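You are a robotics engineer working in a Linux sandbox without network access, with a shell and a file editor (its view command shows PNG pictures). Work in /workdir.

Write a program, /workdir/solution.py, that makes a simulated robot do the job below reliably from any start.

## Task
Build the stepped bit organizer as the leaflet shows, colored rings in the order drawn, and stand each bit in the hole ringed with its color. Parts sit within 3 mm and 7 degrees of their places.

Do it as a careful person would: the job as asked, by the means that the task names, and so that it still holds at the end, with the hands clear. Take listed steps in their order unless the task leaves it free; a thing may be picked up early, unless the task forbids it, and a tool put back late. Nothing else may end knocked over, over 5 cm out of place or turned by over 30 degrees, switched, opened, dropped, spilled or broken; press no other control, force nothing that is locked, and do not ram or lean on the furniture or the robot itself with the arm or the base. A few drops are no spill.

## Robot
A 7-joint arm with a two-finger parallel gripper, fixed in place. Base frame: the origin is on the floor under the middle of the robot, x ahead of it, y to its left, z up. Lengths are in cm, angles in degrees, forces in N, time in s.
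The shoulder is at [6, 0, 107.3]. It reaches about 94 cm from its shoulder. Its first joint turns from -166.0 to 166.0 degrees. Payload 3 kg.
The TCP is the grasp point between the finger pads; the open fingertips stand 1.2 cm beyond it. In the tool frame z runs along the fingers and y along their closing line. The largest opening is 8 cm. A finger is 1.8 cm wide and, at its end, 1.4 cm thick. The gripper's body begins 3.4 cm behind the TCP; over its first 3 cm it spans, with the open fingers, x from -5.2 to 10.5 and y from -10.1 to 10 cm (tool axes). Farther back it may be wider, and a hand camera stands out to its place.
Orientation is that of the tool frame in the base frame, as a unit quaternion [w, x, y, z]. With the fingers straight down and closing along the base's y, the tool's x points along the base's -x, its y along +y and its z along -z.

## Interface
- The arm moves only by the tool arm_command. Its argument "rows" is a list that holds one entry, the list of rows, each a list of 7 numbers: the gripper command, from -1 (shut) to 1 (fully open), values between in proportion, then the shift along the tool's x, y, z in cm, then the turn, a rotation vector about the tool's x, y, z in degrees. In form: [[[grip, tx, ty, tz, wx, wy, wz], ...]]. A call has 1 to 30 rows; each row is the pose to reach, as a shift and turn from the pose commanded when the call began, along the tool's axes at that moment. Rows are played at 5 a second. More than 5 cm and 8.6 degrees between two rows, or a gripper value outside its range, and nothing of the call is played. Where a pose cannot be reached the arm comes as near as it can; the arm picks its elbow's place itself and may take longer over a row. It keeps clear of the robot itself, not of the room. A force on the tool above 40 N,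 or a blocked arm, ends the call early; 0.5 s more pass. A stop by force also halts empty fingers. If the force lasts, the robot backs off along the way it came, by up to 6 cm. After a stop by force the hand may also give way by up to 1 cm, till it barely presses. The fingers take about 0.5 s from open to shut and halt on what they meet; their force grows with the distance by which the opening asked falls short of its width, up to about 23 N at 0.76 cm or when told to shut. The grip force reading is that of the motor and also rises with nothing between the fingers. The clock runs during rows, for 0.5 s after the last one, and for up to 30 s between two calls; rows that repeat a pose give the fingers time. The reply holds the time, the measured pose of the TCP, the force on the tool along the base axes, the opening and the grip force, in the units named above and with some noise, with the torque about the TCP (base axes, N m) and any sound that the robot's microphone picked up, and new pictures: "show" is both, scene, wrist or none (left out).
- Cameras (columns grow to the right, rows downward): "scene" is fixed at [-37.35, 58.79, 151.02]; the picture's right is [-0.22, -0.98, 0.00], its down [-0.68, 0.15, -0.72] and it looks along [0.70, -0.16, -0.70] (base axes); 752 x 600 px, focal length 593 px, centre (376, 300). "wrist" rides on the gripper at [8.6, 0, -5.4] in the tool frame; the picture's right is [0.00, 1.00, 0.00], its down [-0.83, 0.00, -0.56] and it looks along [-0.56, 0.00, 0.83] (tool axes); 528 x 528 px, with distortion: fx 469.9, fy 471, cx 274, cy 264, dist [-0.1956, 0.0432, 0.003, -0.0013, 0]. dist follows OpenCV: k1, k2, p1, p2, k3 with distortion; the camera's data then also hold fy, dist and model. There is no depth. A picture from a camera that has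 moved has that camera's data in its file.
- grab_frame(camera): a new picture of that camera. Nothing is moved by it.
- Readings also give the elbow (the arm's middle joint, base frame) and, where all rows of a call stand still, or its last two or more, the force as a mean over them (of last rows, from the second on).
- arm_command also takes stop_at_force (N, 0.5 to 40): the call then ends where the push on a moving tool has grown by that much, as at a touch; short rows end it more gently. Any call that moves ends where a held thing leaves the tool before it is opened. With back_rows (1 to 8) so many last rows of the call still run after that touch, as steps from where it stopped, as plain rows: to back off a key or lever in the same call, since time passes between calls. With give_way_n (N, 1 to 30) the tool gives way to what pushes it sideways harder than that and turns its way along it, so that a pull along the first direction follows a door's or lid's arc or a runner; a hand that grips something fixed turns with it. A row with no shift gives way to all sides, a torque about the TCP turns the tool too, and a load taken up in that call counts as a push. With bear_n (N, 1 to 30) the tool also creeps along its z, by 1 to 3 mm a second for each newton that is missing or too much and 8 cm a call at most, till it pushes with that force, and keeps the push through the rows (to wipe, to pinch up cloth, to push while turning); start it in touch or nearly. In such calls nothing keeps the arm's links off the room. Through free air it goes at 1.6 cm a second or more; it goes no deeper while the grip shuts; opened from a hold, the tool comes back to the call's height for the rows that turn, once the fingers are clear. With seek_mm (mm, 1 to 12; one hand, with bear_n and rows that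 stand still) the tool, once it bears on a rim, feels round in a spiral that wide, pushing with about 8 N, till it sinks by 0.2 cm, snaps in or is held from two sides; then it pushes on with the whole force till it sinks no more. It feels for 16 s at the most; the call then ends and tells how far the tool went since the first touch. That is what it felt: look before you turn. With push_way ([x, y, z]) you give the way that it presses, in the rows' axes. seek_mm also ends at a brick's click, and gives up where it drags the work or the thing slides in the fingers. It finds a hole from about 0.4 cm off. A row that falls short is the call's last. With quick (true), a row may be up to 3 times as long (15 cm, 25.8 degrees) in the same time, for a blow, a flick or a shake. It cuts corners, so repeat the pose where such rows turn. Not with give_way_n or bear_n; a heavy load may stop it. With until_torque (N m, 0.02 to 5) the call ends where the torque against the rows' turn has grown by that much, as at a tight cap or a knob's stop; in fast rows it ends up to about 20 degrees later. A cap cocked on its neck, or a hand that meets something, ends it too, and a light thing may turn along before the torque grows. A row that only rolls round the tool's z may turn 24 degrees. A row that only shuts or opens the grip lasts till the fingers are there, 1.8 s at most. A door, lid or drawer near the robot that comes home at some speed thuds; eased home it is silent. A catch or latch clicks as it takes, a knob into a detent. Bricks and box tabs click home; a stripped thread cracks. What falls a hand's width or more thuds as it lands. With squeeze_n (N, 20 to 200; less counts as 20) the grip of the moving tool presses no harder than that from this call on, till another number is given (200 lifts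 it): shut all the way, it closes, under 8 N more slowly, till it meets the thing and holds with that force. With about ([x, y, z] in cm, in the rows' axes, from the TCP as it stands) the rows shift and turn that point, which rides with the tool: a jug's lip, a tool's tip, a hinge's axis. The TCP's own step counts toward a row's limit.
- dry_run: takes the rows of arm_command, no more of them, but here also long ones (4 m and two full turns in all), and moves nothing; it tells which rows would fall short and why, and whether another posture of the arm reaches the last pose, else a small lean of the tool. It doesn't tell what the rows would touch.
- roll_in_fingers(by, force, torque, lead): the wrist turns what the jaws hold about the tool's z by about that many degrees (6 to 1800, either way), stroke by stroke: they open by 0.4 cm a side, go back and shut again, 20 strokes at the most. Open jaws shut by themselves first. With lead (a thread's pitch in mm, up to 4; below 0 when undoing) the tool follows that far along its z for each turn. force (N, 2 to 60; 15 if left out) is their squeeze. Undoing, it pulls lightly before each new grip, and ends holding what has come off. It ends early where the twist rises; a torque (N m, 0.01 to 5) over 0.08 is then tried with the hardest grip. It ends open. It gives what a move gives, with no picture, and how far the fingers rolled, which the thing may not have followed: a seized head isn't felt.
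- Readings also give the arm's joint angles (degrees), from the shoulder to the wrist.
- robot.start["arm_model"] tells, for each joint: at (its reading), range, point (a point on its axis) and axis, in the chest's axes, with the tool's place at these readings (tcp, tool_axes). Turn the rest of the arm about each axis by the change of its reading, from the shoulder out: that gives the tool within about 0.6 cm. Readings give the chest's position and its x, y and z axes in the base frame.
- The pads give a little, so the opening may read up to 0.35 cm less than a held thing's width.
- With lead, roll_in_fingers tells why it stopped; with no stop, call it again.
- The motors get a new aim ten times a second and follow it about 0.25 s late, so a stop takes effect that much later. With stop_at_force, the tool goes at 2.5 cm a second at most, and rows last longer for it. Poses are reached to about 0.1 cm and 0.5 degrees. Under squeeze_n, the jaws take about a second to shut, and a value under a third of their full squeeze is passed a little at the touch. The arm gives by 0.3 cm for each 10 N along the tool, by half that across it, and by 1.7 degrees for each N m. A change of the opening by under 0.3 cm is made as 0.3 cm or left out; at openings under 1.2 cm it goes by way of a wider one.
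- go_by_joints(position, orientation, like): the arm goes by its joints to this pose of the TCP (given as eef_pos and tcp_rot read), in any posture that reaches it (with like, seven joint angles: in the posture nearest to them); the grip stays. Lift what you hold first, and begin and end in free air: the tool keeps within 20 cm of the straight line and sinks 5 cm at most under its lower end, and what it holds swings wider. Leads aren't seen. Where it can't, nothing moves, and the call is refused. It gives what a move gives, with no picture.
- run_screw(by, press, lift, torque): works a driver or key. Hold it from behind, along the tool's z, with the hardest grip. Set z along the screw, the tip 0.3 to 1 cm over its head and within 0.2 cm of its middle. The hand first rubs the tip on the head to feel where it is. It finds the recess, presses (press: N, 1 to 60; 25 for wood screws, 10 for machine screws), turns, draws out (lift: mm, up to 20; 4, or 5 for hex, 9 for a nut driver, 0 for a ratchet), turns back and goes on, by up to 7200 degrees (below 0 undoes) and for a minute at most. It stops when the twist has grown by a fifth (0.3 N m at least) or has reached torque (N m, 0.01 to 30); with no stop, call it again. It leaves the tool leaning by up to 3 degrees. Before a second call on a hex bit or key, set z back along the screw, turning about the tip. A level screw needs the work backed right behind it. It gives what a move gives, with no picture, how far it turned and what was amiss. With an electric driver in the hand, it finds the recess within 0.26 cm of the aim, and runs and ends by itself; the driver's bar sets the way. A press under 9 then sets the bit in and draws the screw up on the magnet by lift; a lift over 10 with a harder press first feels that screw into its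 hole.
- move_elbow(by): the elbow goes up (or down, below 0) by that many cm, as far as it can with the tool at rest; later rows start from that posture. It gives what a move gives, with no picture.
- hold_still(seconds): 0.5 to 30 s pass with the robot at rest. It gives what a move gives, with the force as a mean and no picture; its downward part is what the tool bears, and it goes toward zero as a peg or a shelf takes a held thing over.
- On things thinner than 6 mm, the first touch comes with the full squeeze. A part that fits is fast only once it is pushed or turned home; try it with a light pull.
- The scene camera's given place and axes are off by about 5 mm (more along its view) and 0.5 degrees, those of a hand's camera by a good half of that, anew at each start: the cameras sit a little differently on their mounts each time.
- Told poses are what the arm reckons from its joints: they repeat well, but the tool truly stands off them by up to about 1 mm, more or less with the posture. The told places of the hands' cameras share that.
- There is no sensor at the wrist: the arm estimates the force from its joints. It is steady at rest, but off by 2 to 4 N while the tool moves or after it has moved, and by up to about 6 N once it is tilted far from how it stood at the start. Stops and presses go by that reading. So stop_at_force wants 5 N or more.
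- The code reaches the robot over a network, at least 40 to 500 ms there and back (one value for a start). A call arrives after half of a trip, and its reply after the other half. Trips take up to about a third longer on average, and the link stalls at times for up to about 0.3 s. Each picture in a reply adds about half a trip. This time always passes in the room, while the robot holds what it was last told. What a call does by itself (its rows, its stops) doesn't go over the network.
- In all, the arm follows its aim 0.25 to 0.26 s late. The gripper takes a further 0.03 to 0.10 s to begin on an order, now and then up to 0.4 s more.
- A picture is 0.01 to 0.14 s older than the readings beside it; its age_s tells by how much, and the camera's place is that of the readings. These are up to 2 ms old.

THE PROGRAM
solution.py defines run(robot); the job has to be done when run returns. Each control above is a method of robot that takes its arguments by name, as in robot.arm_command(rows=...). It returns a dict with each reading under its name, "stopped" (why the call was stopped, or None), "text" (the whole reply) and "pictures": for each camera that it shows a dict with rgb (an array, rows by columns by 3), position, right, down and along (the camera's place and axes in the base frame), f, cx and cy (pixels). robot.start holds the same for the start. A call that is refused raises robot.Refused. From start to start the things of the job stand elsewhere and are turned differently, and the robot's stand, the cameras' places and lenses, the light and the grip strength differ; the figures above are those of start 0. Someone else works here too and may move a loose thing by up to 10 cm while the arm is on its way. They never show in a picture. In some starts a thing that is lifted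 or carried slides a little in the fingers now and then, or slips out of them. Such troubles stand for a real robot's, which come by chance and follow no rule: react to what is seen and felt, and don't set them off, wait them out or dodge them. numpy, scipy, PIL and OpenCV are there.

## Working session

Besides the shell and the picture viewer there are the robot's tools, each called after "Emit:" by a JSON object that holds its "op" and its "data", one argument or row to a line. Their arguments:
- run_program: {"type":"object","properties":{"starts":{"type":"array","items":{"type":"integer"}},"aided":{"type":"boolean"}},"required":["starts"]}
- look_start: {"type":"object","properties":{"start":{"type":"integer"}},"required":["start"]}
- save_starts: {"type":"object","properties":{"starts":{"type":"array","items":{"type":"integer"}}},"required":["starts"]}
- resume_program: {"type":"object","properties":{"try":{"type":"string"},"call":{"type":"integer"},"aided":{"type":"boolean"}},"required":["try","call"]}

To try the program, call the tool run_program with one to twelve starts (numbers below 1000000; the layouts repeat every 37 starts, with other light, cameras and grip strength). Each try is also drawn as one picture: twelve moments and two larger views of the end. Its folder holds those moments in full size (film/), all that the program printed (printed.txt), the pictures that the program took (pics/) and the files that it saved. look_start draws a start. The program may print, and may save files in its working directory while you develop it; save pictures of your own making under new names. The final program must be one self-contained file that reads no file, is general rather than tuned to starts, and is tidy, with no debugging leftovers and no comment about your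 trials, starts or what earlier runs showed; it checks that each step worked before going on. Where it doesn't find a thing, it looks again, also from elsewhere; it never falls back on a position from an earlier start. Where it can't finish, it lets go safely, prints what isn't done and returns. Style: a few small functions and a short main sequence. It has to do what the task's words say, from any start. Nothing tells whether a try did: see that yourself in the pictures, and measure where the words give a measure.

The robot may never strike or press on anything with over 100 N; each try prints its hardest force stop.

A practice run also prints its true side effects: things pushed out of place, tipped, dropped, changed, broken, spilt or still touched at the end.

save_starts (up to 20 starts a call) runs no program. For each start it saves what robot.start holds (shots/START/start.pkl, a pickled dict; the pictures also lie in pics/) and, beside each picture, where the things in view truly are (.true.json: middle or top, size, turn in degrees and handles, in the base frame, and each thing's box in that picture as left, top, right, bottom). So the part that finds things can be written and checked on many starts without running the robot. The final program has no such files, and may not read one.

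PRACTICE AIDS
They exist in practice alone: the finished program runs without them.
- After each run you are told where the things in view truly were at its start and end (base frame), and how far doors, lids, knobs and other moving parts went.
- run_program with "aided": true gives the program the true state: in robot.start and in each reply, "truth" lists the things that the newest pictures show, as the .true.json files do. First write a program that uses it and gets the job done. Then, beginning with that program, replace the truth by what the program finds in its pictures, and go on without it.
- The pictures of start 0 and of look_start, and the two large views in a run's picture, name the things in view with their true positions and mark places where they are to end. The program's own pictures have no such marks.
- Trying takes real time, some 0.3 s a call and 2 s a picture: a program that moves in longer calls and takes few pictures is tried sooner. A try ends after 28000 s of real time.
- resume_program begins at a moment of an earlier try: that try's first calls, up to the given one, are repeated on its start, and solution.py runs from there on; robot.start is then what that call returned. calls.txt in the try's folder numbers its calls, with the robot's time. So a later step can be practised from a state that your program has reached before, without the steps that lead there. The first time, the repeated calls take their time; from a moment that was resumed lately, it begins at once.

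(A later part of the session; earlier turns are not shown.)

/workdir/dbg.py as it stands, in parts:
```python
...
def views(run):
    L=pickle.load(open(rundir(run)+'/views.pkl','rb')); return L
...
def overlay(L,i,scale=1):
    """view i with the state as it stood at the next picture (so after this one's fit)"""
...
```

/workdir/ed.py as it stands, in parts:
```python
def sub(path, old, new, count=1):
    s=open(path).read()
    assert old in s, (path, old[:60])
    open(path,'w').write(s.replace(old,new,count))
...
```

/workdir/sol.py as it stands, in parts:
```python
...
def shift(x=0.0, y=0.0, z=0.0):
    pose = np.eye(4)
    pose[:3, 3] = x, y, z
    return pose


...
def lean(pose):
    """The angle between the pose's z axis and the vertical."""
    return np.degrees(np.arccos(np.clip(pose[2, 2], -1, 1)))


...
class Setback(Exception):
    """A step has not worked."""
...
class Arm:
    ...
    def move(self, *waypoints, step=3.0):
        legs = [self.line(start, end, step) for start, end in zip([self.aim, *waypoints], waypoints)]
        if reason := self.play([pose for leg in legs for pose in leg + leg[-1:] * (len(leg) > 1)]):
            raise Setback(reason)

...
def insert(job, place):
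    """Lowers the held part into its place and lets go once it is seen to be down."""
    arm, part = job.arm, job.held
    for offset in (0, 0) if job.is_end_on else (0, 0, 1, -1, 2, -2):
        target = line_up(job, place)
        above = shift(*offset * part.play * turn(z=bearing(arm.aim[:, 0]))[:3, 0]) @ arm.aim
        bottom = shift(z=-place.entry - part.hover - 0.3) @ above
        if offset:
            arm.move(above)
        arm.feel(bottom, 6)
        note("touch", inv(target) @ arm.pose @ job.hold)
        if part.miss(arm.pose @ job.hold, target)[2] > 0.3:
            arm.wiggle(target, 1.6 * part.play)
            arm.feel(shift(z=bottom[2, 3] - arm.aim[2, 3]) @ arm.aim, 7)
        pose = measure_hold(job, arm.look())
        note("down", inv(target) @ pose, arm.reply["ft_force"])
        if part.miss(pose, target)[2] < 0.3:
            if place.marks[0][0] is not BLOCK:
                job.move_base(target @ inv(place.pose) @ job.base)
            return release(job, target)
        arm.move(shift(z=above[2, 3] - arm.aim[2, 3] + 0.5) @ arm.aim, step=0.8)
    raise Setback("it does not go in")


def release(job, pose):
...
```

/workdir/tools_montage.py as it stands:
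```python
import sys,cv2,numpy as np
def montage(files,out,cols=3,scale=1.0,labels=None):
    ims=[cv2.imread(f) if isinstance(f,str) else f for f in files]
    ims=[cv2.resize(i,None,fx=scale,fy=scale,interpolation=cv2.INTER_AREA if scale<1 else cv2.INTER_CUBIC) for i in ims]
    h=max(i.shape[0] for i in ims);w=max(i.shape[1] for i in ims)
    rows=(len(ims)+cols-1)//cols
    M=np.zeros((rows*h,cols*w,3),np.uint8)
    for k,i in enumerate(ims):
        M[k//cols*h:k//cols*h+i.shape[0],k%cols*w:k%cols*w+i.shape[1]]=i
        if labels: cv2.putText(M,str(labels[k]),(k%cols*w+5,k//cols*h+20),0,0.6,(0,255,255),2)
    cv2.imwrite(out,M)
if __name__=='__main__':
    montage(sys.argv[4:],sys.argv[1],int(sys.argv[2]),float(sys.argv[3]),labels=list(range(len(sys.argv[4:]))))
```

```bash
cd /workdir && grep -n "HOOK offset 6.4" -A22 runs/032_start22/notes.txt | cut -c1-210; echo; grep -n "does not go in" -B5 -A14 runs/032_start18/notes.txt | head -34 | cut -c1-210
```

```text
97:342s v50 HOOK offset 6.40 True
98-344s v50 take three hole rail [ -24.21    3.36   -0.17 -127.2   127.31    0.1 ] 4.60 0.00 [ 0.05  4.68  8.    0.   -0.   -0.14] J [ 49  39   6 100  -6  42  12] sag 1.63
99-350s v50 GRIP None [ 0.01  0.01  0.01  0.    0.   -0.  ] [0.8, 0.4, 0.3] 3.19
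100-353s v51 rings 0.00
101-353s v51 hold [-0.09  0.06 -0.05 -0.08 -0.01  0.04] 0.84 3.19
102-359s v52 hold [ 0.    0.    0.   -0.01  0.01 -0.01] 0.89 3.19
103-359s v52 place [-0.01  0.02  0.05 -0.01 -0.   -0.02] 0.84
104-364s v53 hold [ 0.    0.    0.   -0.01  0.   -0.  ] 0.89 3.19
105-364s v53 line up [-0.01 -0.04 -0.06 -0.17 -0.07 -0.1 ] [0.01 0.06 0.07]
106-367s v53 touch [ 0.03 -0.02  0.35  0.24  0.3  -0.24]
107-374s v54 hold [-0.03  0.   -0.    0.1   6.26 -0.1 ] 0.89 3.19
108-374s v54 down [ 0.1   0.04 -0.15 -0.12  6.82  0.07] [1.1, 1.2, 1.8]
109-380s v55 hold [ 0.   -0.   -0.    0.04  0.    0.  ] 0.85 3.19
110-380s v55 place [-0.    0.02  0.05 -0.01  0.   -0.03] 0.86
111-384s v56 hold [ 0.   -0.    0.    0.01 -0.   -0.  ] 0.88 3.19
112-384s v56 line up [ 0.04  0.01  0.03 -0.07  0.06  0.05] [0.03 0.02 0.04]
113-386s v56 touch [ 0.03 -0.03 -0.19 -0.12  0.51 -0.08]
114-393s v57 hold [-0.04 -0.   -0.01  0.02  7.99  0.05] 0.87 3.19
115-393s v57 down [ 0.08  0.01 -0.32 -0.21  7.68 -0.13] [1.5, -0.5, -1.6]
116-400s v58 hold [ 0.    0.    0.   -0.    0.01 -0.  ] 0.85 3.19
117-400s v58 place [ 0.05  0.01  0.03 -0.01 -0.   -0.03] 0.88
118-404s v59 hold [ 0.   -0.    0.    0.   -0.01  0.01] 0.87 3.19
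119-404s v59 line up [ 0.03 -0.03  0.02 -0.18 -0.08  0.01] [0.03 0.04 0.03]

113-394s v58 hold [ 0.    0.   -0.   -0.   -0.09 -0.  ] 0.68 3.20
114-394s v58 line up [ 0.01 -0.03 -0.01 -0.2   0.14  0.25] [0.   0.09 0.04]
115-398s v58 touch [-0.21  0.04  1.    0.29  0.22 -0.25]
116-406s v59 hold [ 0.   -0.    0.    0.04 -0.87 -0.01] 0.70 3.20
117-406s v59 down [-0.31 -0.    0.92  0.12  1.54 -0.04] [-0.9, -3.2, 4.8]
118:408s v59 SETBACK install four hole rail it does not go in [  -0.39    0.02    7.21 -170.34    0.3   -58.01] J [ 62  35 -14 106 -40  51 -55] sag 1.75
119-421s v60 STOP the arm fell short [-1.7, -0.7, 1.1]
120-423s v61 STOP the arm fell short [-1.0, -1.3, 1.1]
121-423s v61 SETBACK free_hand the arm fell short [ -33.97   -2.29    3.46  105.33 -104.93   36.79] J [ 67  79  -1  27  15 109  22] sag 0.30
122-426s v62 STOP the arm fell short [-1.1, -1.3, 0.7]
123-426s v62 SETBACK free_hand the arm fell short [ -33.96   -2.26    3.64  105.33 -104.93   36.79] J [ 67  78   1  29  13 109  22] sag 0.36
124-430s v63 inspect four hole rail 0.17 [ 0.02  0.01  0.   -0.08  0.13  0.05]
125-430s v63 SETBACK install four hole rail it is not where it was [ -33.94   -5.18    5.25 -127.3   127.2    -0.17] J [ 81  36  -9 105   8  40  23] sag 2.44
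126-443s v66 track [ 0.02  0.01 -0.   -0.    0.   -0.15] 0.84
127-454s v68 track [ 0.01  0.02 -0.    0.    0.   -0.  ] 0.80
128-466s v70 locate four hole rail 0.86 [-33.98   0.08   0.08   1.08  -1.05 -90.13]
129-477s v71 inspect four hole rail 0.98 [ 0.02 -0.    0.08 -1.26  0.01  0.04]
130-477s v71 take four hole rail [ -33.99    0.05   -0.18 -127.11  127.32   -0.08] 4.60 0.00 [-0.06  0.02  5.6   0.   -0.   -0.06] J [77 43 -7 92  5 46 24] sag 1.71
131-484s v71 GRIP None [ 0.06  0.04  0.03 -0.42 -0.18 -0.1 ] [-0.1, -0.1, 0.1] 3.16
132-487s v72 rings 0.94
--
186-631s v95 hold [ 0.   -0.   -0.   -0.06 -0.01  0.02] 0.47 3.20
187-631s v95 line up [-0.09 -0.03  0.03 -0.4  -0.19 -0.32] [0.08 0.11 0.07]
188-635s v95 touch [0.21 0.02 1.06 0.15 0.79 0.4 ]
189-643s v96 hold [-0.   -0.    0.   -0.03  0.02  0.01] 0.43 3.16
190-643s v96 down [0.21 0.04 0.77 0.35 2.16 0.47] [-0.5, -2.0, 2.1]
191:645s v96 SETBACK install three hole rail it does not go in [ -0.13   4.68   9.74  -0.66 156.45   1.06] J [ 78  42 -36 100   0  45  94] sag 8.23
192-669s v99 locate three hole rail 0.89 [-34.09  -7.93   0.05  -1.45  -1.38  89.91]
193-680s v100 inspect three hole rail 0.93 [-0.04 -0.01  0.1   1.75 -0.09  0.05]
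194-680s v100 take three hole rail [ -34.08   -7.96   -0.2  -127.19  127.27    0.  ] 4.60 0.00 [-0.07  4.65  8.    0.   -0.    0.35] J [ 84  34 -10 110   7  38  25] sag 2.54
195-687s v100 GRIP None [-0.01 -0.01  0.    0.    0.    0.  ] [-0.1, 1.0, 0.7] 3.20
196-690s v101 rings 0.90
197-690s v101 hold [-0.04 -0.04 -0.02 -0.03  0.01  0.01] 0.89 3.20
198-697s v102 hold [-0.   -0.   -0.01 -0.04 -0.05  0.02] 0.90 3.20
```

View /workdir/runs/032_start22/film.png

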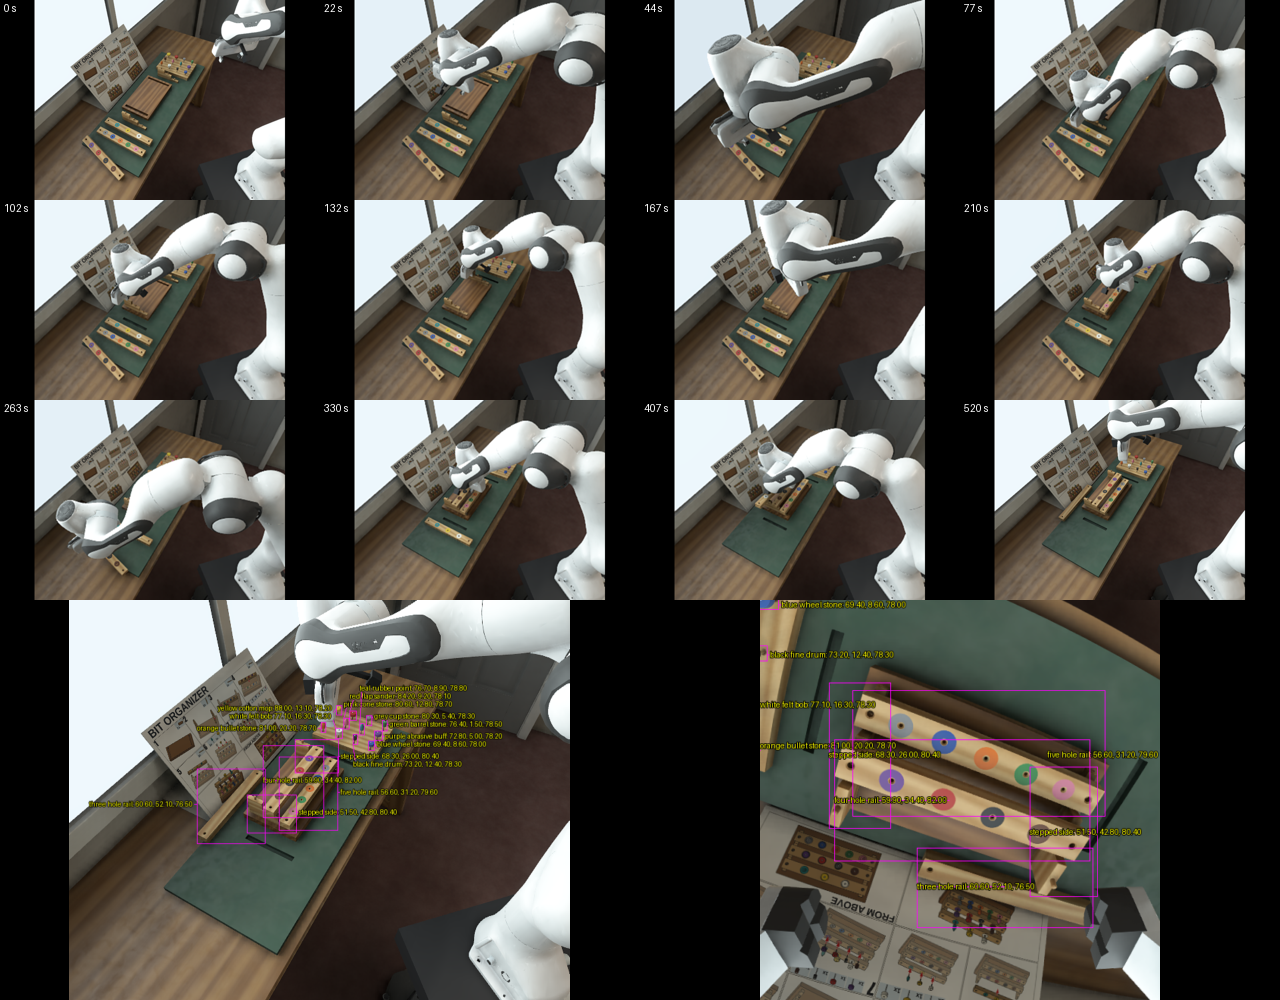

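```bash
cd /workdir && python - <<'EOF'
from ed import *
sub('src/f_plan.py','''    arm, part = job.arm, job.held
    for offset in (0, 0)''','''    arm, part, first_hold = job.arm, job.held, job.hold
    for offset in (0, 0)''')
sub('src/f_plan.py','''        arm.move(shift(z=above[2, 3] - arm.aim[2, 3] + 0.5) @ arm.aim, step=0.8)
''','''        arm.move(shift(z=above[2, 3] - arm.aim[2, 3] + 0.5) @ arm.aim, step=0.8)
        if lean(inv(first_hold) @ job.hold) > 13:
            raise Setback("it is being levered round in the fingers")
''')
EOF
./build.sh; sed 's/"MODE"/"drop"/' sab3.py | cat sol.py - > solution.py
```

```text
(no output)
```

Emit:
{"op": "run_program", "data": {
  "starts": [2,5,12,17,25,31],
  "aided": true
}}

```text
start 2: the program ran to its end; ended at 1393 s after 287 calls; force stops 0; side effects: none; picture: runs/033_start2/film.png
truly, at the start (base frame, cm): stepped side middle [37.5, 52.4, 78.6], turned -45.0 degrees; stepped side middle [63.7, 26.2, 78.6], turned -45.0 degrees; pink cone stone middle [73.5, 19.8, 78.7], turned -45.0 degrees; green barrel stone middle [69.3, 8.5, 78.5], turned -45.0 degrees; orange bullet stone middle [73.9, 27.3, 78.7], turned -45.0 degrees; blue wheel stone middle [62.2, 15.6, 78.1], turned -45.0 degrees; grey cup stone middle [73.2, 12.4, 78.3], turned -45.0 degrees; five hole rail middle [29.1, 60.9, 76.5], turned 45.0 degrees; brown coarse drum middle [77.4, 23.7, 78.4], turned -45.0 degrees; black fine drum middle [66.1, 19.5, 78.3], turned -45.0 degrees; red flap sander middle [77.1, 16.3, 78.1], turned -45.0 degrees; purple abrasive buff middle [65.8, 12.1, 78.2], turned -45.0 degrees; four hole rail middle [20.3, 73.4, 76.0], turned -89.0 degrees; white felt bob middle [70.0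, 23.4, 78.3], turned -45.0 degrees; yellow cotton mop middle [81.0, 20.2, 78.2], turned -45.0 degrees; teal rubber point middle [69.6, 15.9, 78.8], turned -45.0 degrees
truly, at the end (base frame, cm): stepped side middle [48.7, 46.5, 81.6], turned -45.0 degrees; stepped side middle [61.2, 33.0, 80.4], turned -45.0 degrees; pink cone stone middle [73.5, 19.8, 78.7], turned -45.0 degrees; green barrel stone middle [69.3, 8.5, 78.5], turned -45.0 degrees; orange bullet stone middle [73.9, 27.3, 78.7], turned -45.0 degrees; blue wheel stone middle [62.2, 15.6, 78.1], turned -45.0 degrees; grey cup stone middle [73.2, 12.4, 78.3], turned -45.0 degrees; five hole rail middle [29.1, 60.9, 76.5], turned 45.0 degrees; brown coarse drum middle [77.4, 23.7, 78.4], turned -45.0 degrees; black fine drum middle [66.1, 19.5, 78.3], turned -45.0 degrees; red flap sander middle [77.1, 16.3, 78.1], turned -45.0 degrees; purple abrasive buff middle [65.8, 12.1, 78.2], turned -45.0 degrees; four hole rail middle [20.3, 73.4, 76.0], turned -89.0 degrees; white felt bob middle [70.0, 23.4, 78.3], turned -45.0 degrees; yellow cotton mop middle [81.0, 20.2, 78.2], turned -45.0 degrees; teal rubber point middle [69.6, 16.0, 78.8], turned -45.0 degrees
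HOOK drop left side
install left side: dropped on purpose
install left side: it is not where it was
install left side: it is not found
HOOK drop right side
install right side: dropped on purpose
install left side: it is not found
install left side: it is not found
install left side: it is not found
Not done: left side, five hole rail, four hole rail, three hole rail, white bit, yellow bit, teal bit, brown bit, black bit, red bit, purple bit, pink bit, green bit, orange bit, blue bit, grey bit

start 5: the program ran to its end; ended at 1402 s after 334 calls; force stops 0; side effects: none; picture: runs/033_start5/film.png
truly, at the start (base frame, cm): stepped side middle [68.6, 10.5, 78.6], turned -90.0 degrees; stepped side middle [68.6, -26.5, 78.6], turned -90.0 degrees; pink cone stone middle [71.0, -38.0, 78.7], turned -90.0 degrees; green barrel stone middle [60.0, -43.0, 78.5], turned -90.0 degrees; orange bullet stone middle [76.5, -33.0, 78.7], turned -90.0 degrees; blue wheel stone middle [60.0, -33.0, 78.1], turned -90.0 degrees; grey cup stone middle [65.5, -43.0, 78.3], turned -90.0 degrees; five hole rail middle [68.6, 22.5, 76.5], turned 0.0 degrees; brown coarse drum middle [76.5, -38.0, 78.4], turned -90.0 degrees; black fine drum middle [65.5, -33.0, 78.3], turned -90.0 degrees; red flap sander middle [71.0, -43.0, 78.1], turned -90.0 degrees; purple abrasive buff middle [60.0, -38.0, 78.2], turned -90.0 degrees; four hole rail middle [73.7, 33.8, 75.7], turned -180.0 degrees; white felt bob middle [71.0, -33.0, 78.3], turned -90.0 degrees; yellow cotton mop middle [76.5, -43.0, 78.2], turned -90.0 degrees; teal rubber point middle [65.5, -38.0, 78.8], turned -90.0 degrees
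truly, at the end (base frame, cm): stepped side middle [71.6, 3.7, 80.4], turned -90.0 degrees; pink cone stone middle [71.0, -38.3, 78.7], turned -90.0 degrees; green barrel stone middle [60.0, -43.3, 78.5], turned -90.0 degrees; orange bullet stone middle [76.5, -33.3, 78.7], turned -90.0 degrees; blue wheel stone middle [60.0, -33.3, 78.1], turned -90.0 degrees; grey cup stone middle [65.5, -43.3, 78.3], turned -90.0 degrees; five hole rail middle [67.1, -8.2, 79.6], turned -90.0 degrees; brown coarse drum middle [76.5, -38.3, 78.4], turned -90.0 degrees; black fine drum middle [65.5, -33.3, 78.3], turned -90.0 degrees; red flap sander middle [71.0, -43.2, 78.1], turned -90.0 degrees; purple abrasive buff middle [60.1, -38.3, 78.2], turned -90.0 degrees; four hole rail middle [71.3, -3.3, 81.4], turned -71.0 degrees; white felt bob middle [71.0, -33.2, 78.3], turned -90.0 degrees; yellow cotton mop middle [76.5, -43.3, 78.2], turned -90.0 degrees; teal rubber point middle [65.5, -38.3, 78.8], turned -90.0 degrees; three hole rail middle [68.6, 16.0, 76.5], turned 0.0 degrees
install four hole rail: the fingers have missed it
HOOK drop four hole rail
install four hole rail: dropped on purpose
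install four hole rail: it is not found
install four hole rail: it is not found
install four hole rail: it is not found
install four hole rail: it is not found
Not done: four hole rail, three hole rail, white bit, yellow bit, teal bit, brown bit, black bit, red bit, purple bit, pink bit, green bit, orange bit, blue bit, grey bit

start 12: the program ran to its end; ended at 1441 s after 361 calls; force stops 0; side effects: none; picture: runs/033_start12/film.png
truly, at the start (base frame, cm): stepped side middle [34.0, 55.9, 78.6], turned -45.0 degrees; stepped side middle [60.2, 29.8, 78.6], turned -45.0 degrees; pink cone stone middle [70.0, 23.4, 78.7], turned -45.0 degrees; green barrel stone middle [65.8, 12.1, 78.5], turned -45.0 degrees; orange bullet stone middle [70.4, 30.8, 78.7], turned -45.0 degrees; blue wheel stone middle [58.7, 19.1, 78.1], turned -45.0 degrees; grey cup stone middle [69.7, 16.0, 78.3], turned -45.0 degrees; five hole rail middle [25.5, 64.4, 76.5], turned 45.0 degrees; brown coarse drum middle [73.9, 27.3, 78.4], turned -45.0 degrees; black fine drum middle [62.6, 23.0, 78.3], turned -45.0 degrees; red flap sander middle [73.5, 19.8, 78.1], turned -45.0 degrees; purple abrasive buff middle [62.2, 15.6, 78.2], turned -45.0 degrees; four hole rail middle [16.9, 73.5, 75.9], turned 30.0 degrees; white felt bob middle [66.5, 26.9, 78.3], turned -45.0 degrees; yellow cotton mop middle [77.4, 23.7, 78.2], turned -45.0 degrees; teal rubber point middle [66.1, 19.5, 78.8], turned -45.0 degrees
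truly, at the end (base frame, cm): stepped side middle [40.8, 53.4, 80.4], turned -45.0 degrees; stepped side middle [57.7, 36.7, 80.4], turned -45.0 degrees; pink cone stone middle [70.0, 23.4, 78.7], turned -45.0 degrees; green barrel stone middle [65.8, 12.1, 78.5], turned -45.0 degrees; orange bullet stone middle [70.3, 30.8, 78.7], turned -45.0 degrees; blue wheel stone middle [58.7, 19.1, 78.1], turned -45.0 degrees; grey cup stone middle [69.6, 16.0, 78.3], turned -45.0 degrees; five hole rail middle [46.0, 41.7, 79.6], turned -45.0 degrees; brown coarse drum middle [73.9, 27.3, 78.4], turned -45.0 degrees; black fine drum middle [62.6, 23.0, 78.3], turned -45.0 degrees; red flap sander middle [73.5, 19.9, 78.1], turned -45.0 degrees; purple abrasive buff middle [62.2, 15.6, 78.2], turned -45.0 degrees; four hole rail middle [46.0, 49.9, 82.1], turned -45.0 degrees; white felt bob middle [66.5, 26.9, 78.3], turned -45.0 degrees; yellow cotton mop middle [77.4, 23.7, 78.2], turned -45.0 degrees; teal rubber point middle [66.1, 19.5, 78.8], turned -45.0 degrees
HOOK drop right side
install right side: dropped on purpose
HOOK drop five hole rail
install five hole rail: dropped on purpose
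install four hole rail: it is not where it was
HOOK drop four hole rail
install four hole rail: dropped on purpose
install four hole rail: it is not found
install four hole rail: it is not found
install four hole rail: it is not found
install four hole rail: it is not found
Not done: four hole rail, three hole rail, white bit, yellow bit, teal bit, brown bit, black bit, red bit, purple bit, pink bit, green bit, orange bit, blue bit, grey bit

start 17: the program ran to its end; ended at 377 s after 182 calls; force stops 0; side effects: none; picture: runs/033_start17/film.png
truly, at the start (base frame, cm): stepped side middle [48.2, 48.9, 78.6], turned -45.0 degrees; stepped side middle [74.3, 22.7, 78.6], turned -45.0 degrees; pink cone stone middle [84.1, 16.3, 78.7], turned -45.0 degrees; green barrel stone middle [79.9, 5.0, 78.5], turned -45.0 degrees; orange bullet stone middle [84.5, 23.7, 78.7], turned -45.0 degrees; blue wheel stone middle [72.8, 12.1, 78.1], turned -45.0 degrees; grey cup stone middle [83.8, 8.9, 78.3], turned -45.0 degrees; five hole rail middle [45.7, 65.3, 76.5], turned -139.0 degrees; brown coarse drum middle [88.0, 20.2, 78.4], turned -45.0 degrees; black fine drum middle [76.7, 16.0, 78.3], turned -45.0 degrees; red flap sander middle [87.7, 12.8, 78.1], turned -45.0 degrees; purple abrasive buff middle [76.4, 8.5, 78.2], turned -45.0 degrees; four hole rail middle [36.4, 71.3, 76.0], turned 62.0 degrees; white felt bob middle [80.6, 19.8, 78.3], turned -45.0 degrees; yellow cotton mop middle [91.6, 16.7, 78.2], turned -45.0 degrees; teal rubber point middle [80.2, 12.4, 78.8], turned -45.0 degrees
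truly, at the end (base frame, cm): stepped side middle [54.9, 46.4, 80.4], turned -45.0 degrees; stepped side middle [71.8, 29.6, 80.4], turned -45.0 degrees; pink cone stone middle [84.1, 16.3, 78.7], turned -45.0 degrees; green barrel stone middle [79.9, 5.0, 78.5], turned -45.0 degrees; orange bullet stone middle [84.5, 23.7, 78.7], turned -45.0 degrees; blue wheel stone middle [72.8, 12.1, 78.1], turned -45.0 degrees; grey cup stone middle [83.8, 8.9, 78.3], turned -45.0 degrees; five hole rail middle [60.1, 34.7, 79.6], turned -45.0 degrees; brown coarse drum middle [88.0, 20.2, 78.4], turned -45.0 degrees; black fine drum middle [76.7, 16.0, 78.3], turned -45.0 degrees; red flap sander middle [87.7, 12.8, 78.1], turned -45.0 degrees; purple abrasive buff middle [76.4, 8.5, 78.2], turned -45.0 degrees; four hole rail middle [63.4, 38.0, 82.0], turned -45.0 degrees; white felt bob middle [80.6, 19.9, 78.3], turned -45.0 degrees; yellow cotton mop middle [91.6, 16.7, 78.2], turned -45.0 degrees; teal rubber point middle [80.2, 12.4, 78.8], turned -45.0 degrees
HOOK drop five hole rail
install five hole rail: dropped on purpose
HOOK drop four hole rail
install four hole rail: dropped on purpose
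HOOK drop three hole rail
install three hole rail: dropped on purpose
install three hole rail: no grip reaches it
install three hole rail: no grip reaches it
make_room three hole rail: no bit can be moved out of its way
install three hole rail: no grip reaches it
install three hole rail: no grip reaches it
make_room three hole rail: no bit can be moved out of its way
Not done: three hole rail, white bit, yellow bit, teal bit, brown bit, black bit, red bit, purple bit, pink bit, green bit, orange bit, blue bit, grey bit

start 25: the program ran to its end; ended at 1453 s after 333 calls; force stops 0; side effects: none; picture: runs/033_start25/film.png
truly, at the start (base frame, cm): stepped side middle [34.0, 48.9, 78.6], turned -45.0 degrees; stepped side middle [60.2, 22.7, 78.6], turned -45.0 degrees; pink cone stone middle [70.0, 16.3, 78.7], turned -45.0 degrees; green barrel stone middle [65.8, 5.0, 78.5], turned -45.0 degrees; orange bullet stone middle [70.3, 23.7, 78.7], turned -45.0 degrees; blue wheel stone middle [58.7, 12.1, 78.1], turned -45.0 degrees; grey cup stone middle [69.6, 8.9, 78.3], turned -45.0 degrees; five hole rail middle [16.9, 70.4, 75.0], turned 30.0 degrees; brown coarse drum middle [73.9, 20.2, 78.4], turned -45.0 degrees; black fine drum middle [62.6, 16.0, 78.3], turned -45.0 degrees; red flap sander middle [73.5, 12.8, 78.1], turned -45.0 degrees; purple abrasive buff middle [62.2, 8.5, 78.2], turned -45.0 degrees; four hole rail middle [21.1, 61.8, 76.5], turned 45.0 degrees; white felt bob middle [66.5, 19.8, 78.3], turned -45.0 degrees; yellow cotton mop middle [77.4, 16.7, 78.2], turned -45.0 degrees; teal rubber point middle [66.1, 12.4, 78.8], turned -45.0 degrees
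truly, at the end (base frame, cm): stepped side middle [40.8, 46.3, 80.4], turned -45.0 degrees; stepped side middle [57.6, 29.5, 80.4], turned -45.0 degrees; pink cone stone middle [70.0, 16.3, 78.7], turned -45.0 degrees; green barrel stone middle [65.8, 5.0, 78.5], turned -45.0 degrees; orange bullet stone middle [70.3, 23.7, 78.7], turned -45.0 degrees; blue wheel stone middle [58.7, 12.1, 78.1], turned -45.0 degrees; grey cup stone middle [69.6, 8.9, 78.3], turned -45.0 degrees; five hole rail middle [46.0, 34.6, 79.6], turned -45.0 degrees; brown coarse drum middle [73.9, 20.2, 78.4], turned -45.0 degrees; black fine drum middle [62.6, 16.0, 78.3], turned -45.0 degrees; red flap sander middle [73.5, 12.8, 78.1], turned -45.0 degrees; purple abrasive buff middle [62.2, 8.5, 78.2], turned -45.0 degrees; four hole rail middle [44.8, 41.1, 80.9], turned -36.0 degrees; white felt bob middle [66.5, 19.9, 78.3], turned -45.0 degrees; yellow cotton mop middle [77.4, 16.7, 78.2], turned -45.0 degrees; teal rubber point middle [66.1, 12.4, 78.8], turned -45.0 degrees
HOOK drop right side
install right side: dropped on purpose
HOOK drop five hole rail
install five hole rail: dropped on purpose
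HOOK drop four hole rail
install four hole rail: dropped on purpose
install four hole rail: it is not found
install four hole rail: it is not found
install four hole rail: it is not found
install four hole rail: it is not found
Not done: four hole rail, three hole rail, white bit, yellow bit, teal bit, brown bit, black bit, red bit, purple bit, pink bit, green bit, orange bit, blue bit, grey bit

start 31: the program ran to its end; ended at 214 s after 99 calls; force stops 0; side effects: none; picture: runs/033_start31/film.png
truly, at the start (base frame, cm): stepped side middle [37.5, 59.5, 78.6], turned -45.0 degrees; stepped side middle [63.7, 33.3, 78.6], turned -45.0 degrees; pink cone stone middle [73.5, 26.9, 78.7], turned -45.0 degrees; green barrel stone middle [69.3, 15.6, 78.5], turned -45.0 degrees; orange bullet stone middle [73.9, 34.3, 78.7], turned -45.0 degrees; blue wheel stone middle [62.2, 22.7, 78.1], turned -45.0 degrees; grey cup stone middle [73.2, 19.5, 78.3], turned -45.0 degrees; five hole rail middle [29.1, 68.0, 76.5], turned 45.0 degrees; brown coarse drum middle [77.4, 30.8, 78.4], turned -45.0 degrees; black fine drum middle [66.1, 26.6, 78.3], turned -45.0 degrees; red flap sander middle [77.1, 23.4, 78.1], turned -45.0 degrees; purple abrasive buff middle [65.8, 19.1, 78.2], turned -45.0 degrees; four hole rail middle [24.6, 72.4, 76.5], turned 45.0 degrees; white felt bob middle [70.0, 30.4, 78.3], turned -45.0 degrees; yellow cotton mop middle [81.0, 27.3, 78.2], turned -45.0 degrees; teal rubber point middle [69.6, 23.0, 78.8], turned -45.0 degrees
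truly, at the end (base frame, cm): stepped side middle [44.4, 56.9, 80.4], turned -45.0 degrees; stepped side middle [65.3, 34.6, 77.0], turned -45.0 degrees; green barrel stone middle [69.3, 15.6, 78.5], turned -45.0 degrees; orange bullet stone middle [73.9, 34.3, 78.7], turned -45.0 degrees; blue wheel stone middle [62.2, 22.7, 78.1], turned -45.0 degrees; grey cup stone middle [73.2, 19.5, 78.3], turned -45.0 degrees; five hole rail middle [29.1, 68.0, 76.5], turned 45.0 degrees; black fine drum middle [66.1, 26.6, 78.3], turned -45.0 degrees; red flap sander middle [77.1, 23.4, 78.1], turned -45.0 degrees; purple abrasive buff middle [65.8, 19.1, 78.2], turned -45.0 degrees; four hole rail middle [24.6, 72.4, 76.5], turned 45.0 degrees; white felt bob middle [70.0, 30.5, 78.3], turned -45.0 degrees; teal rubber point middle [69.6, 23.0, 78.8], turned -45.0 degrees; three hole rail middle [33.5, 63.5, 76.5], turned 45.0 degrees; organizer base middle [52.8, 48.5, 76.4], turned -45.0 degrees; green work board middle [50.6, 46.4, 75.7], turned -45.0 degrees
HOOK drop left side
install left side: dropped on purpose
HOOK drop right side
install right side: dropped on purpose
install right side: no grip reaches it
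install right side: no grip reaches it
make_room right side: no bit can be moved out of its way
install right side: no grip reaches it
install right side: no grip reaches it
make_room right side: no bit can be moved out of its way
Not done: right side, five hole rail, four hole rail, three hole rail, white bit, yellow bit, teal bit, brown bit, black bit, red bit, purple bit, pink bit, green bit, orange bit, blue bit, grey bit
```

```bash
cd /workdir && for s in 2 5 12 25 17 31; do echo == $s; grep -n "HOOK drop" -A9 runs/033_start$s/notes.txt | grep -v "hold\|GRIP\|rings\|place" | cut -c1-150 | tail -22 | grep "HOOK\|locate\|inspect" | tail -7; done
```

```text
== 2
25-134s v14 inspect left side 0.19 [-0.22 -0.   -0.   -0.   -0.44  0.09]
29-167s v21 locate left side 0.50 None
30-208s v23 locate left side 0.50 None
31-248s v25 locate left side 0.50 None
41:467s v36 HOOK drop [-3.24  0.33  3.5   0.    0.    0.  ]
43-479s v39 locate right side 0.66 [ 8.7  -0.12 -0.06  0.17 -0.47 -0.19]
44-486s v40 inspect right side 0.71 [-0.01 -0.02  0.   -0.05  0.24  0.01]
== 5
76-253s v41 locate four hole rail 0.50 None
77-292s v43 locate four hole rail 0.50 None
78-332s v45 locate four hole rail 0.50 None
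79-372s v47 locate four hole rail 0.50 None
80-414s v49 locate four hole rail 0.50 None
81-456s v51 locate four hole rail 0.50 None
82-498s v53 locate four hole rail 0.50 None
== 12
59-184s v31 inspect five hole rail 0.92 [ 0.05  0.05  0.07 -2.96 -0.05 -0.02]
81:258s v42 HOOK drop [-5.8   2.07  4.38  0.    0.    4.66]
86-288s v49 locate four hole rail 0.50 None
87-327s v51 locate four hole rail 0.50 None
88-367s v53 locate four hole rail 0.50 None
89-406s v55 locate four hole rail 0.50 None
90-448s v57 locate four hole rail 0.50 None
== 25
78:257s v38 HOOK drop [-5.89  0.87  4.37  0.    0.   -4.69]
81-270s v41 locate four hole rail 0.50 None
82-310s v43 locate four hole rail 0.50 None
83-352s v45 locate four hole rail 0.50 None
85-394s v47 locate four hole rail 0.50 None
86-437s v49 locate four hole rail 0.50 None
87-480s v51 locate four hole rail 0.50 None
== 17
73-244s v36 locate four hole rail 0.86 [-3.52  0.72  4.28  2.71 10.03 18.11]
74-257s v37 inspect four hole rail 0.97 [-0.    0.03  0.04 -1.21  0.28 -0.06]
93:306s v44 HOOK drop [-5.4   2.25  3.79  0.    0.   -3.68]
95-316s v47 locate three hole rail 0.76 [-5.71 10.74  0.13 90.84 -4.57 -5.51]
100-362s v52 inspect left side 0.64 [-0.01  0.02 -0.01 -0.02  0.04 -0.02]
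101-362s v52 inspect right side 0.66 [ 0.01 -0.02 -0.   -0.02  0.   -0.02]
102-362s v52 inspect five hole rail 0.88 [-0.02 -0.02  0.06 -0.35 -0.05  0.01]
== 31
22:90s v10 HOOK drop [-0.86  0.54  3.5   0.    0.    0.  ]
24-101s v13 locate left side 0.74 [-12.67   0.61   0.01  -0.05   0.2    0.04]
25-106s v14 inspect left side 0.76 [-0.08 -0.05  0.   -0.08 -0.15  0.04]
42:153s v21 HOOK drop [ 1.78 -0.69  3.5   0.    0.    0.  ]
44-164s v24 locate right side 0.59 [14.63 -0.92 -1.29  0.01 79.07 -0.15]
49-208s v29 inspect left side 0.69 [-0.01  0.03 -0.01 -0.03 -0.05  0.08]
```

```bash
cd /workdir && python - <<'EOF'
from dbg import *
ims=[];lab=[]
for s,idx in ((2,(12,13,14,15)),(5,(40,41)),(12,(44,45)),(25,(40,41)),(17,(46,)),(31,(23,))):
    L=views(f'runs/033_start{s}')
    for i in idx: ims.append(overlay(L,i)); lab.append(f'{s}:{i}')
montage(ims,'tmp/m.png',4,0.66,labels=lab)
EOF
sed -n 20,29p runs/033_start2/notes.txt | cut -c1-150
```

```text
78s v9 GRIP None [ 0.03  0.01  0.09  0.04 -0.11  0.04] [2.4, 1.7, 0.3] 1.15
81s v10 hold [-0.03  0.08 -0.15  0.57 -0.52  0.04] 0.91 1.15
88s v10 HOOK drop [5.41 0.7  3.5  0.   0.   0.  ]
88s v10 SETBACK install left side dropped on purpose [  -6.38    4.19   12.95  126.83 -127.01   -0.05] J [ 63  33 -18  99  13  51  -6] sag 4.13
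100s v13 locate left side 0.50 [-23.18  -7.49   0.23   0.16   8.99  -0.04]
134s v14 inspect left side 0.19 [-0.22 -0.   -0.   -0.   -0.44  0.09]
134s v14 SETBACK install left side it is not where it was [ -21.37   -4.04   11.36  122.67 -122.56   -9.57] J [ 77  25 -17 115  24  41  -2] sag 3.93
145s v17 track [-0.01  0.02 -0.   -0.    0.    0.04] 0.87
155s v19 track [-0.01  0.   -0.    0.   -0.    0.02] 0.88
167s v21 locate left side 0.50 None
```

View /workdir/tmp/m.png

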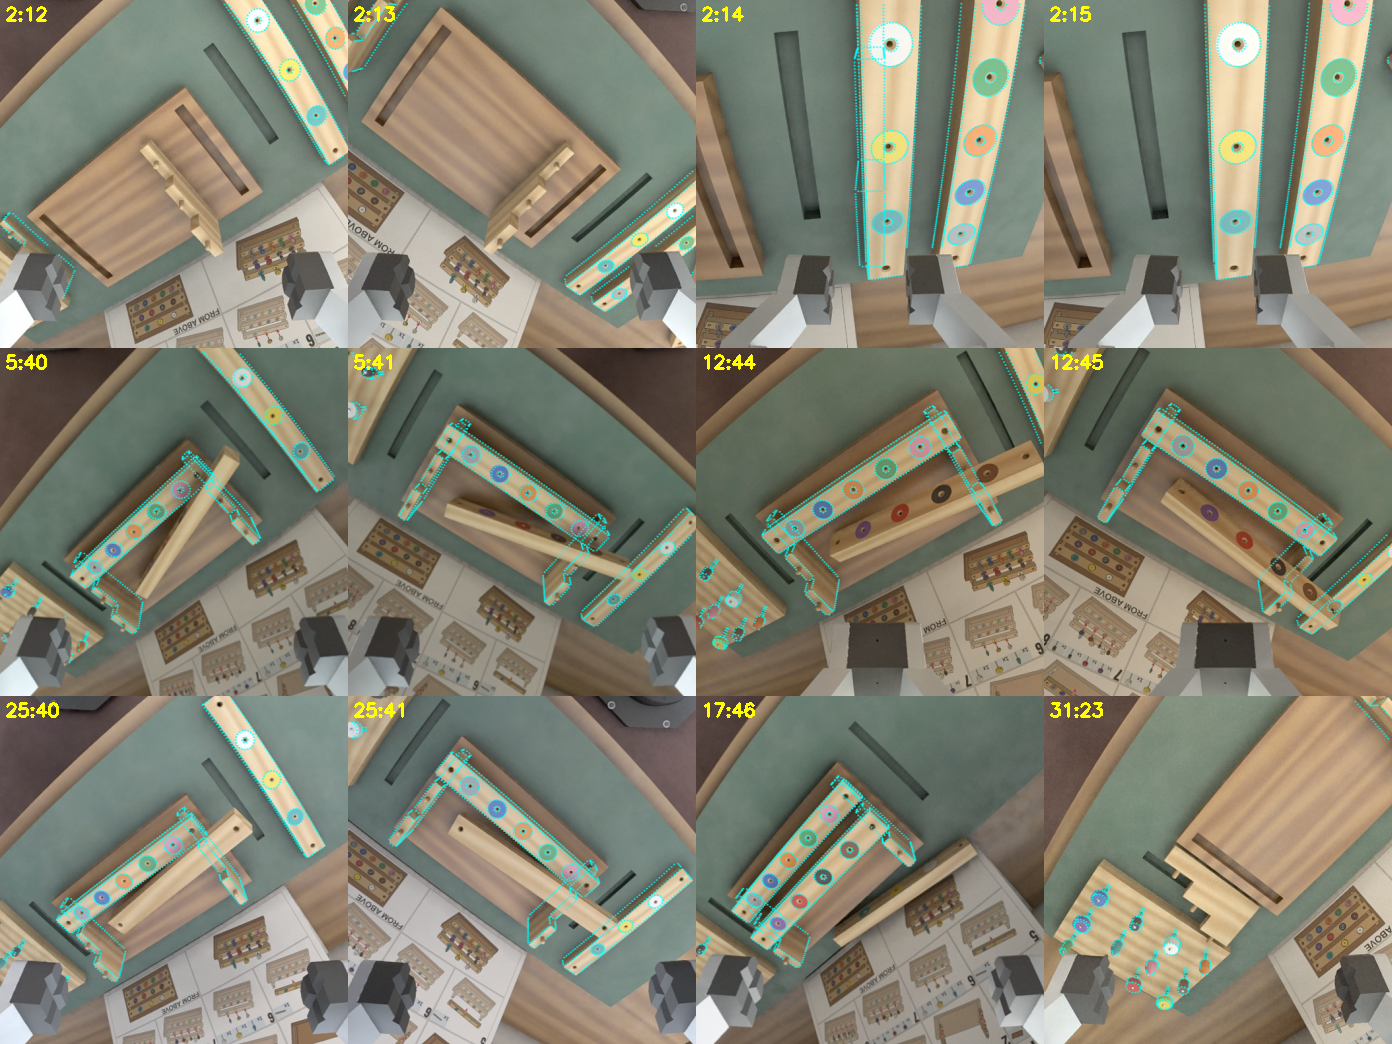

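```bash
cd /workdir; ls; cat final.sh; wc -l src/*.py
```

```text
ba0.py
ba1.py
build.sh
dbg.py
devtail.py
ed.py
ex_far.py
ex_reach.py
ex_seek.py
ex_wiggle.py
exlib.py
explore1.py
final.sh
fitheads.py
geo.py
heads.py
notes.txt
pics
runs
sab.py
sab2.py
sab3.py
shots
slides.py
sol.py
solution.py
src
start0
stats.py
stop_hook.py
t_129.py
t_bits.py
t_bits2.py
t_col.py
t_endon.py
t_endon2.py
t_hold.py
t_land.py
t_land2.py
t_land3.py
t_loc.py
t_loc2.py
t_plan.py
t_plan2.py
t_rails.py
t_review.py
t_review2.py
t_room.py
t_search.py
t_side.py
t_slide.py
t_slide2.py
t_slide3.py
t_station.py
tmp
tools_bright.py
tools_montage.py
zoom.py
#!/bin/bash
cd /workdir; cat src/[a-z]_*.py | grep -v '^ *note(' > solution.py
python -c "import ast,sys; ast.parse(open('solution.py').read())" && awk 'length>120{print FILENAME": "FNR": "length}' solution.py; grep -n "note" solution.py; wc -l solution.py
  189 src/a_model.py
  250 src/b_kit.py
  287 src/c_vision.py
  142 src/d_arm.py
  274 src/e_job.py
  373 src/f_plan.py
 1515 total
```

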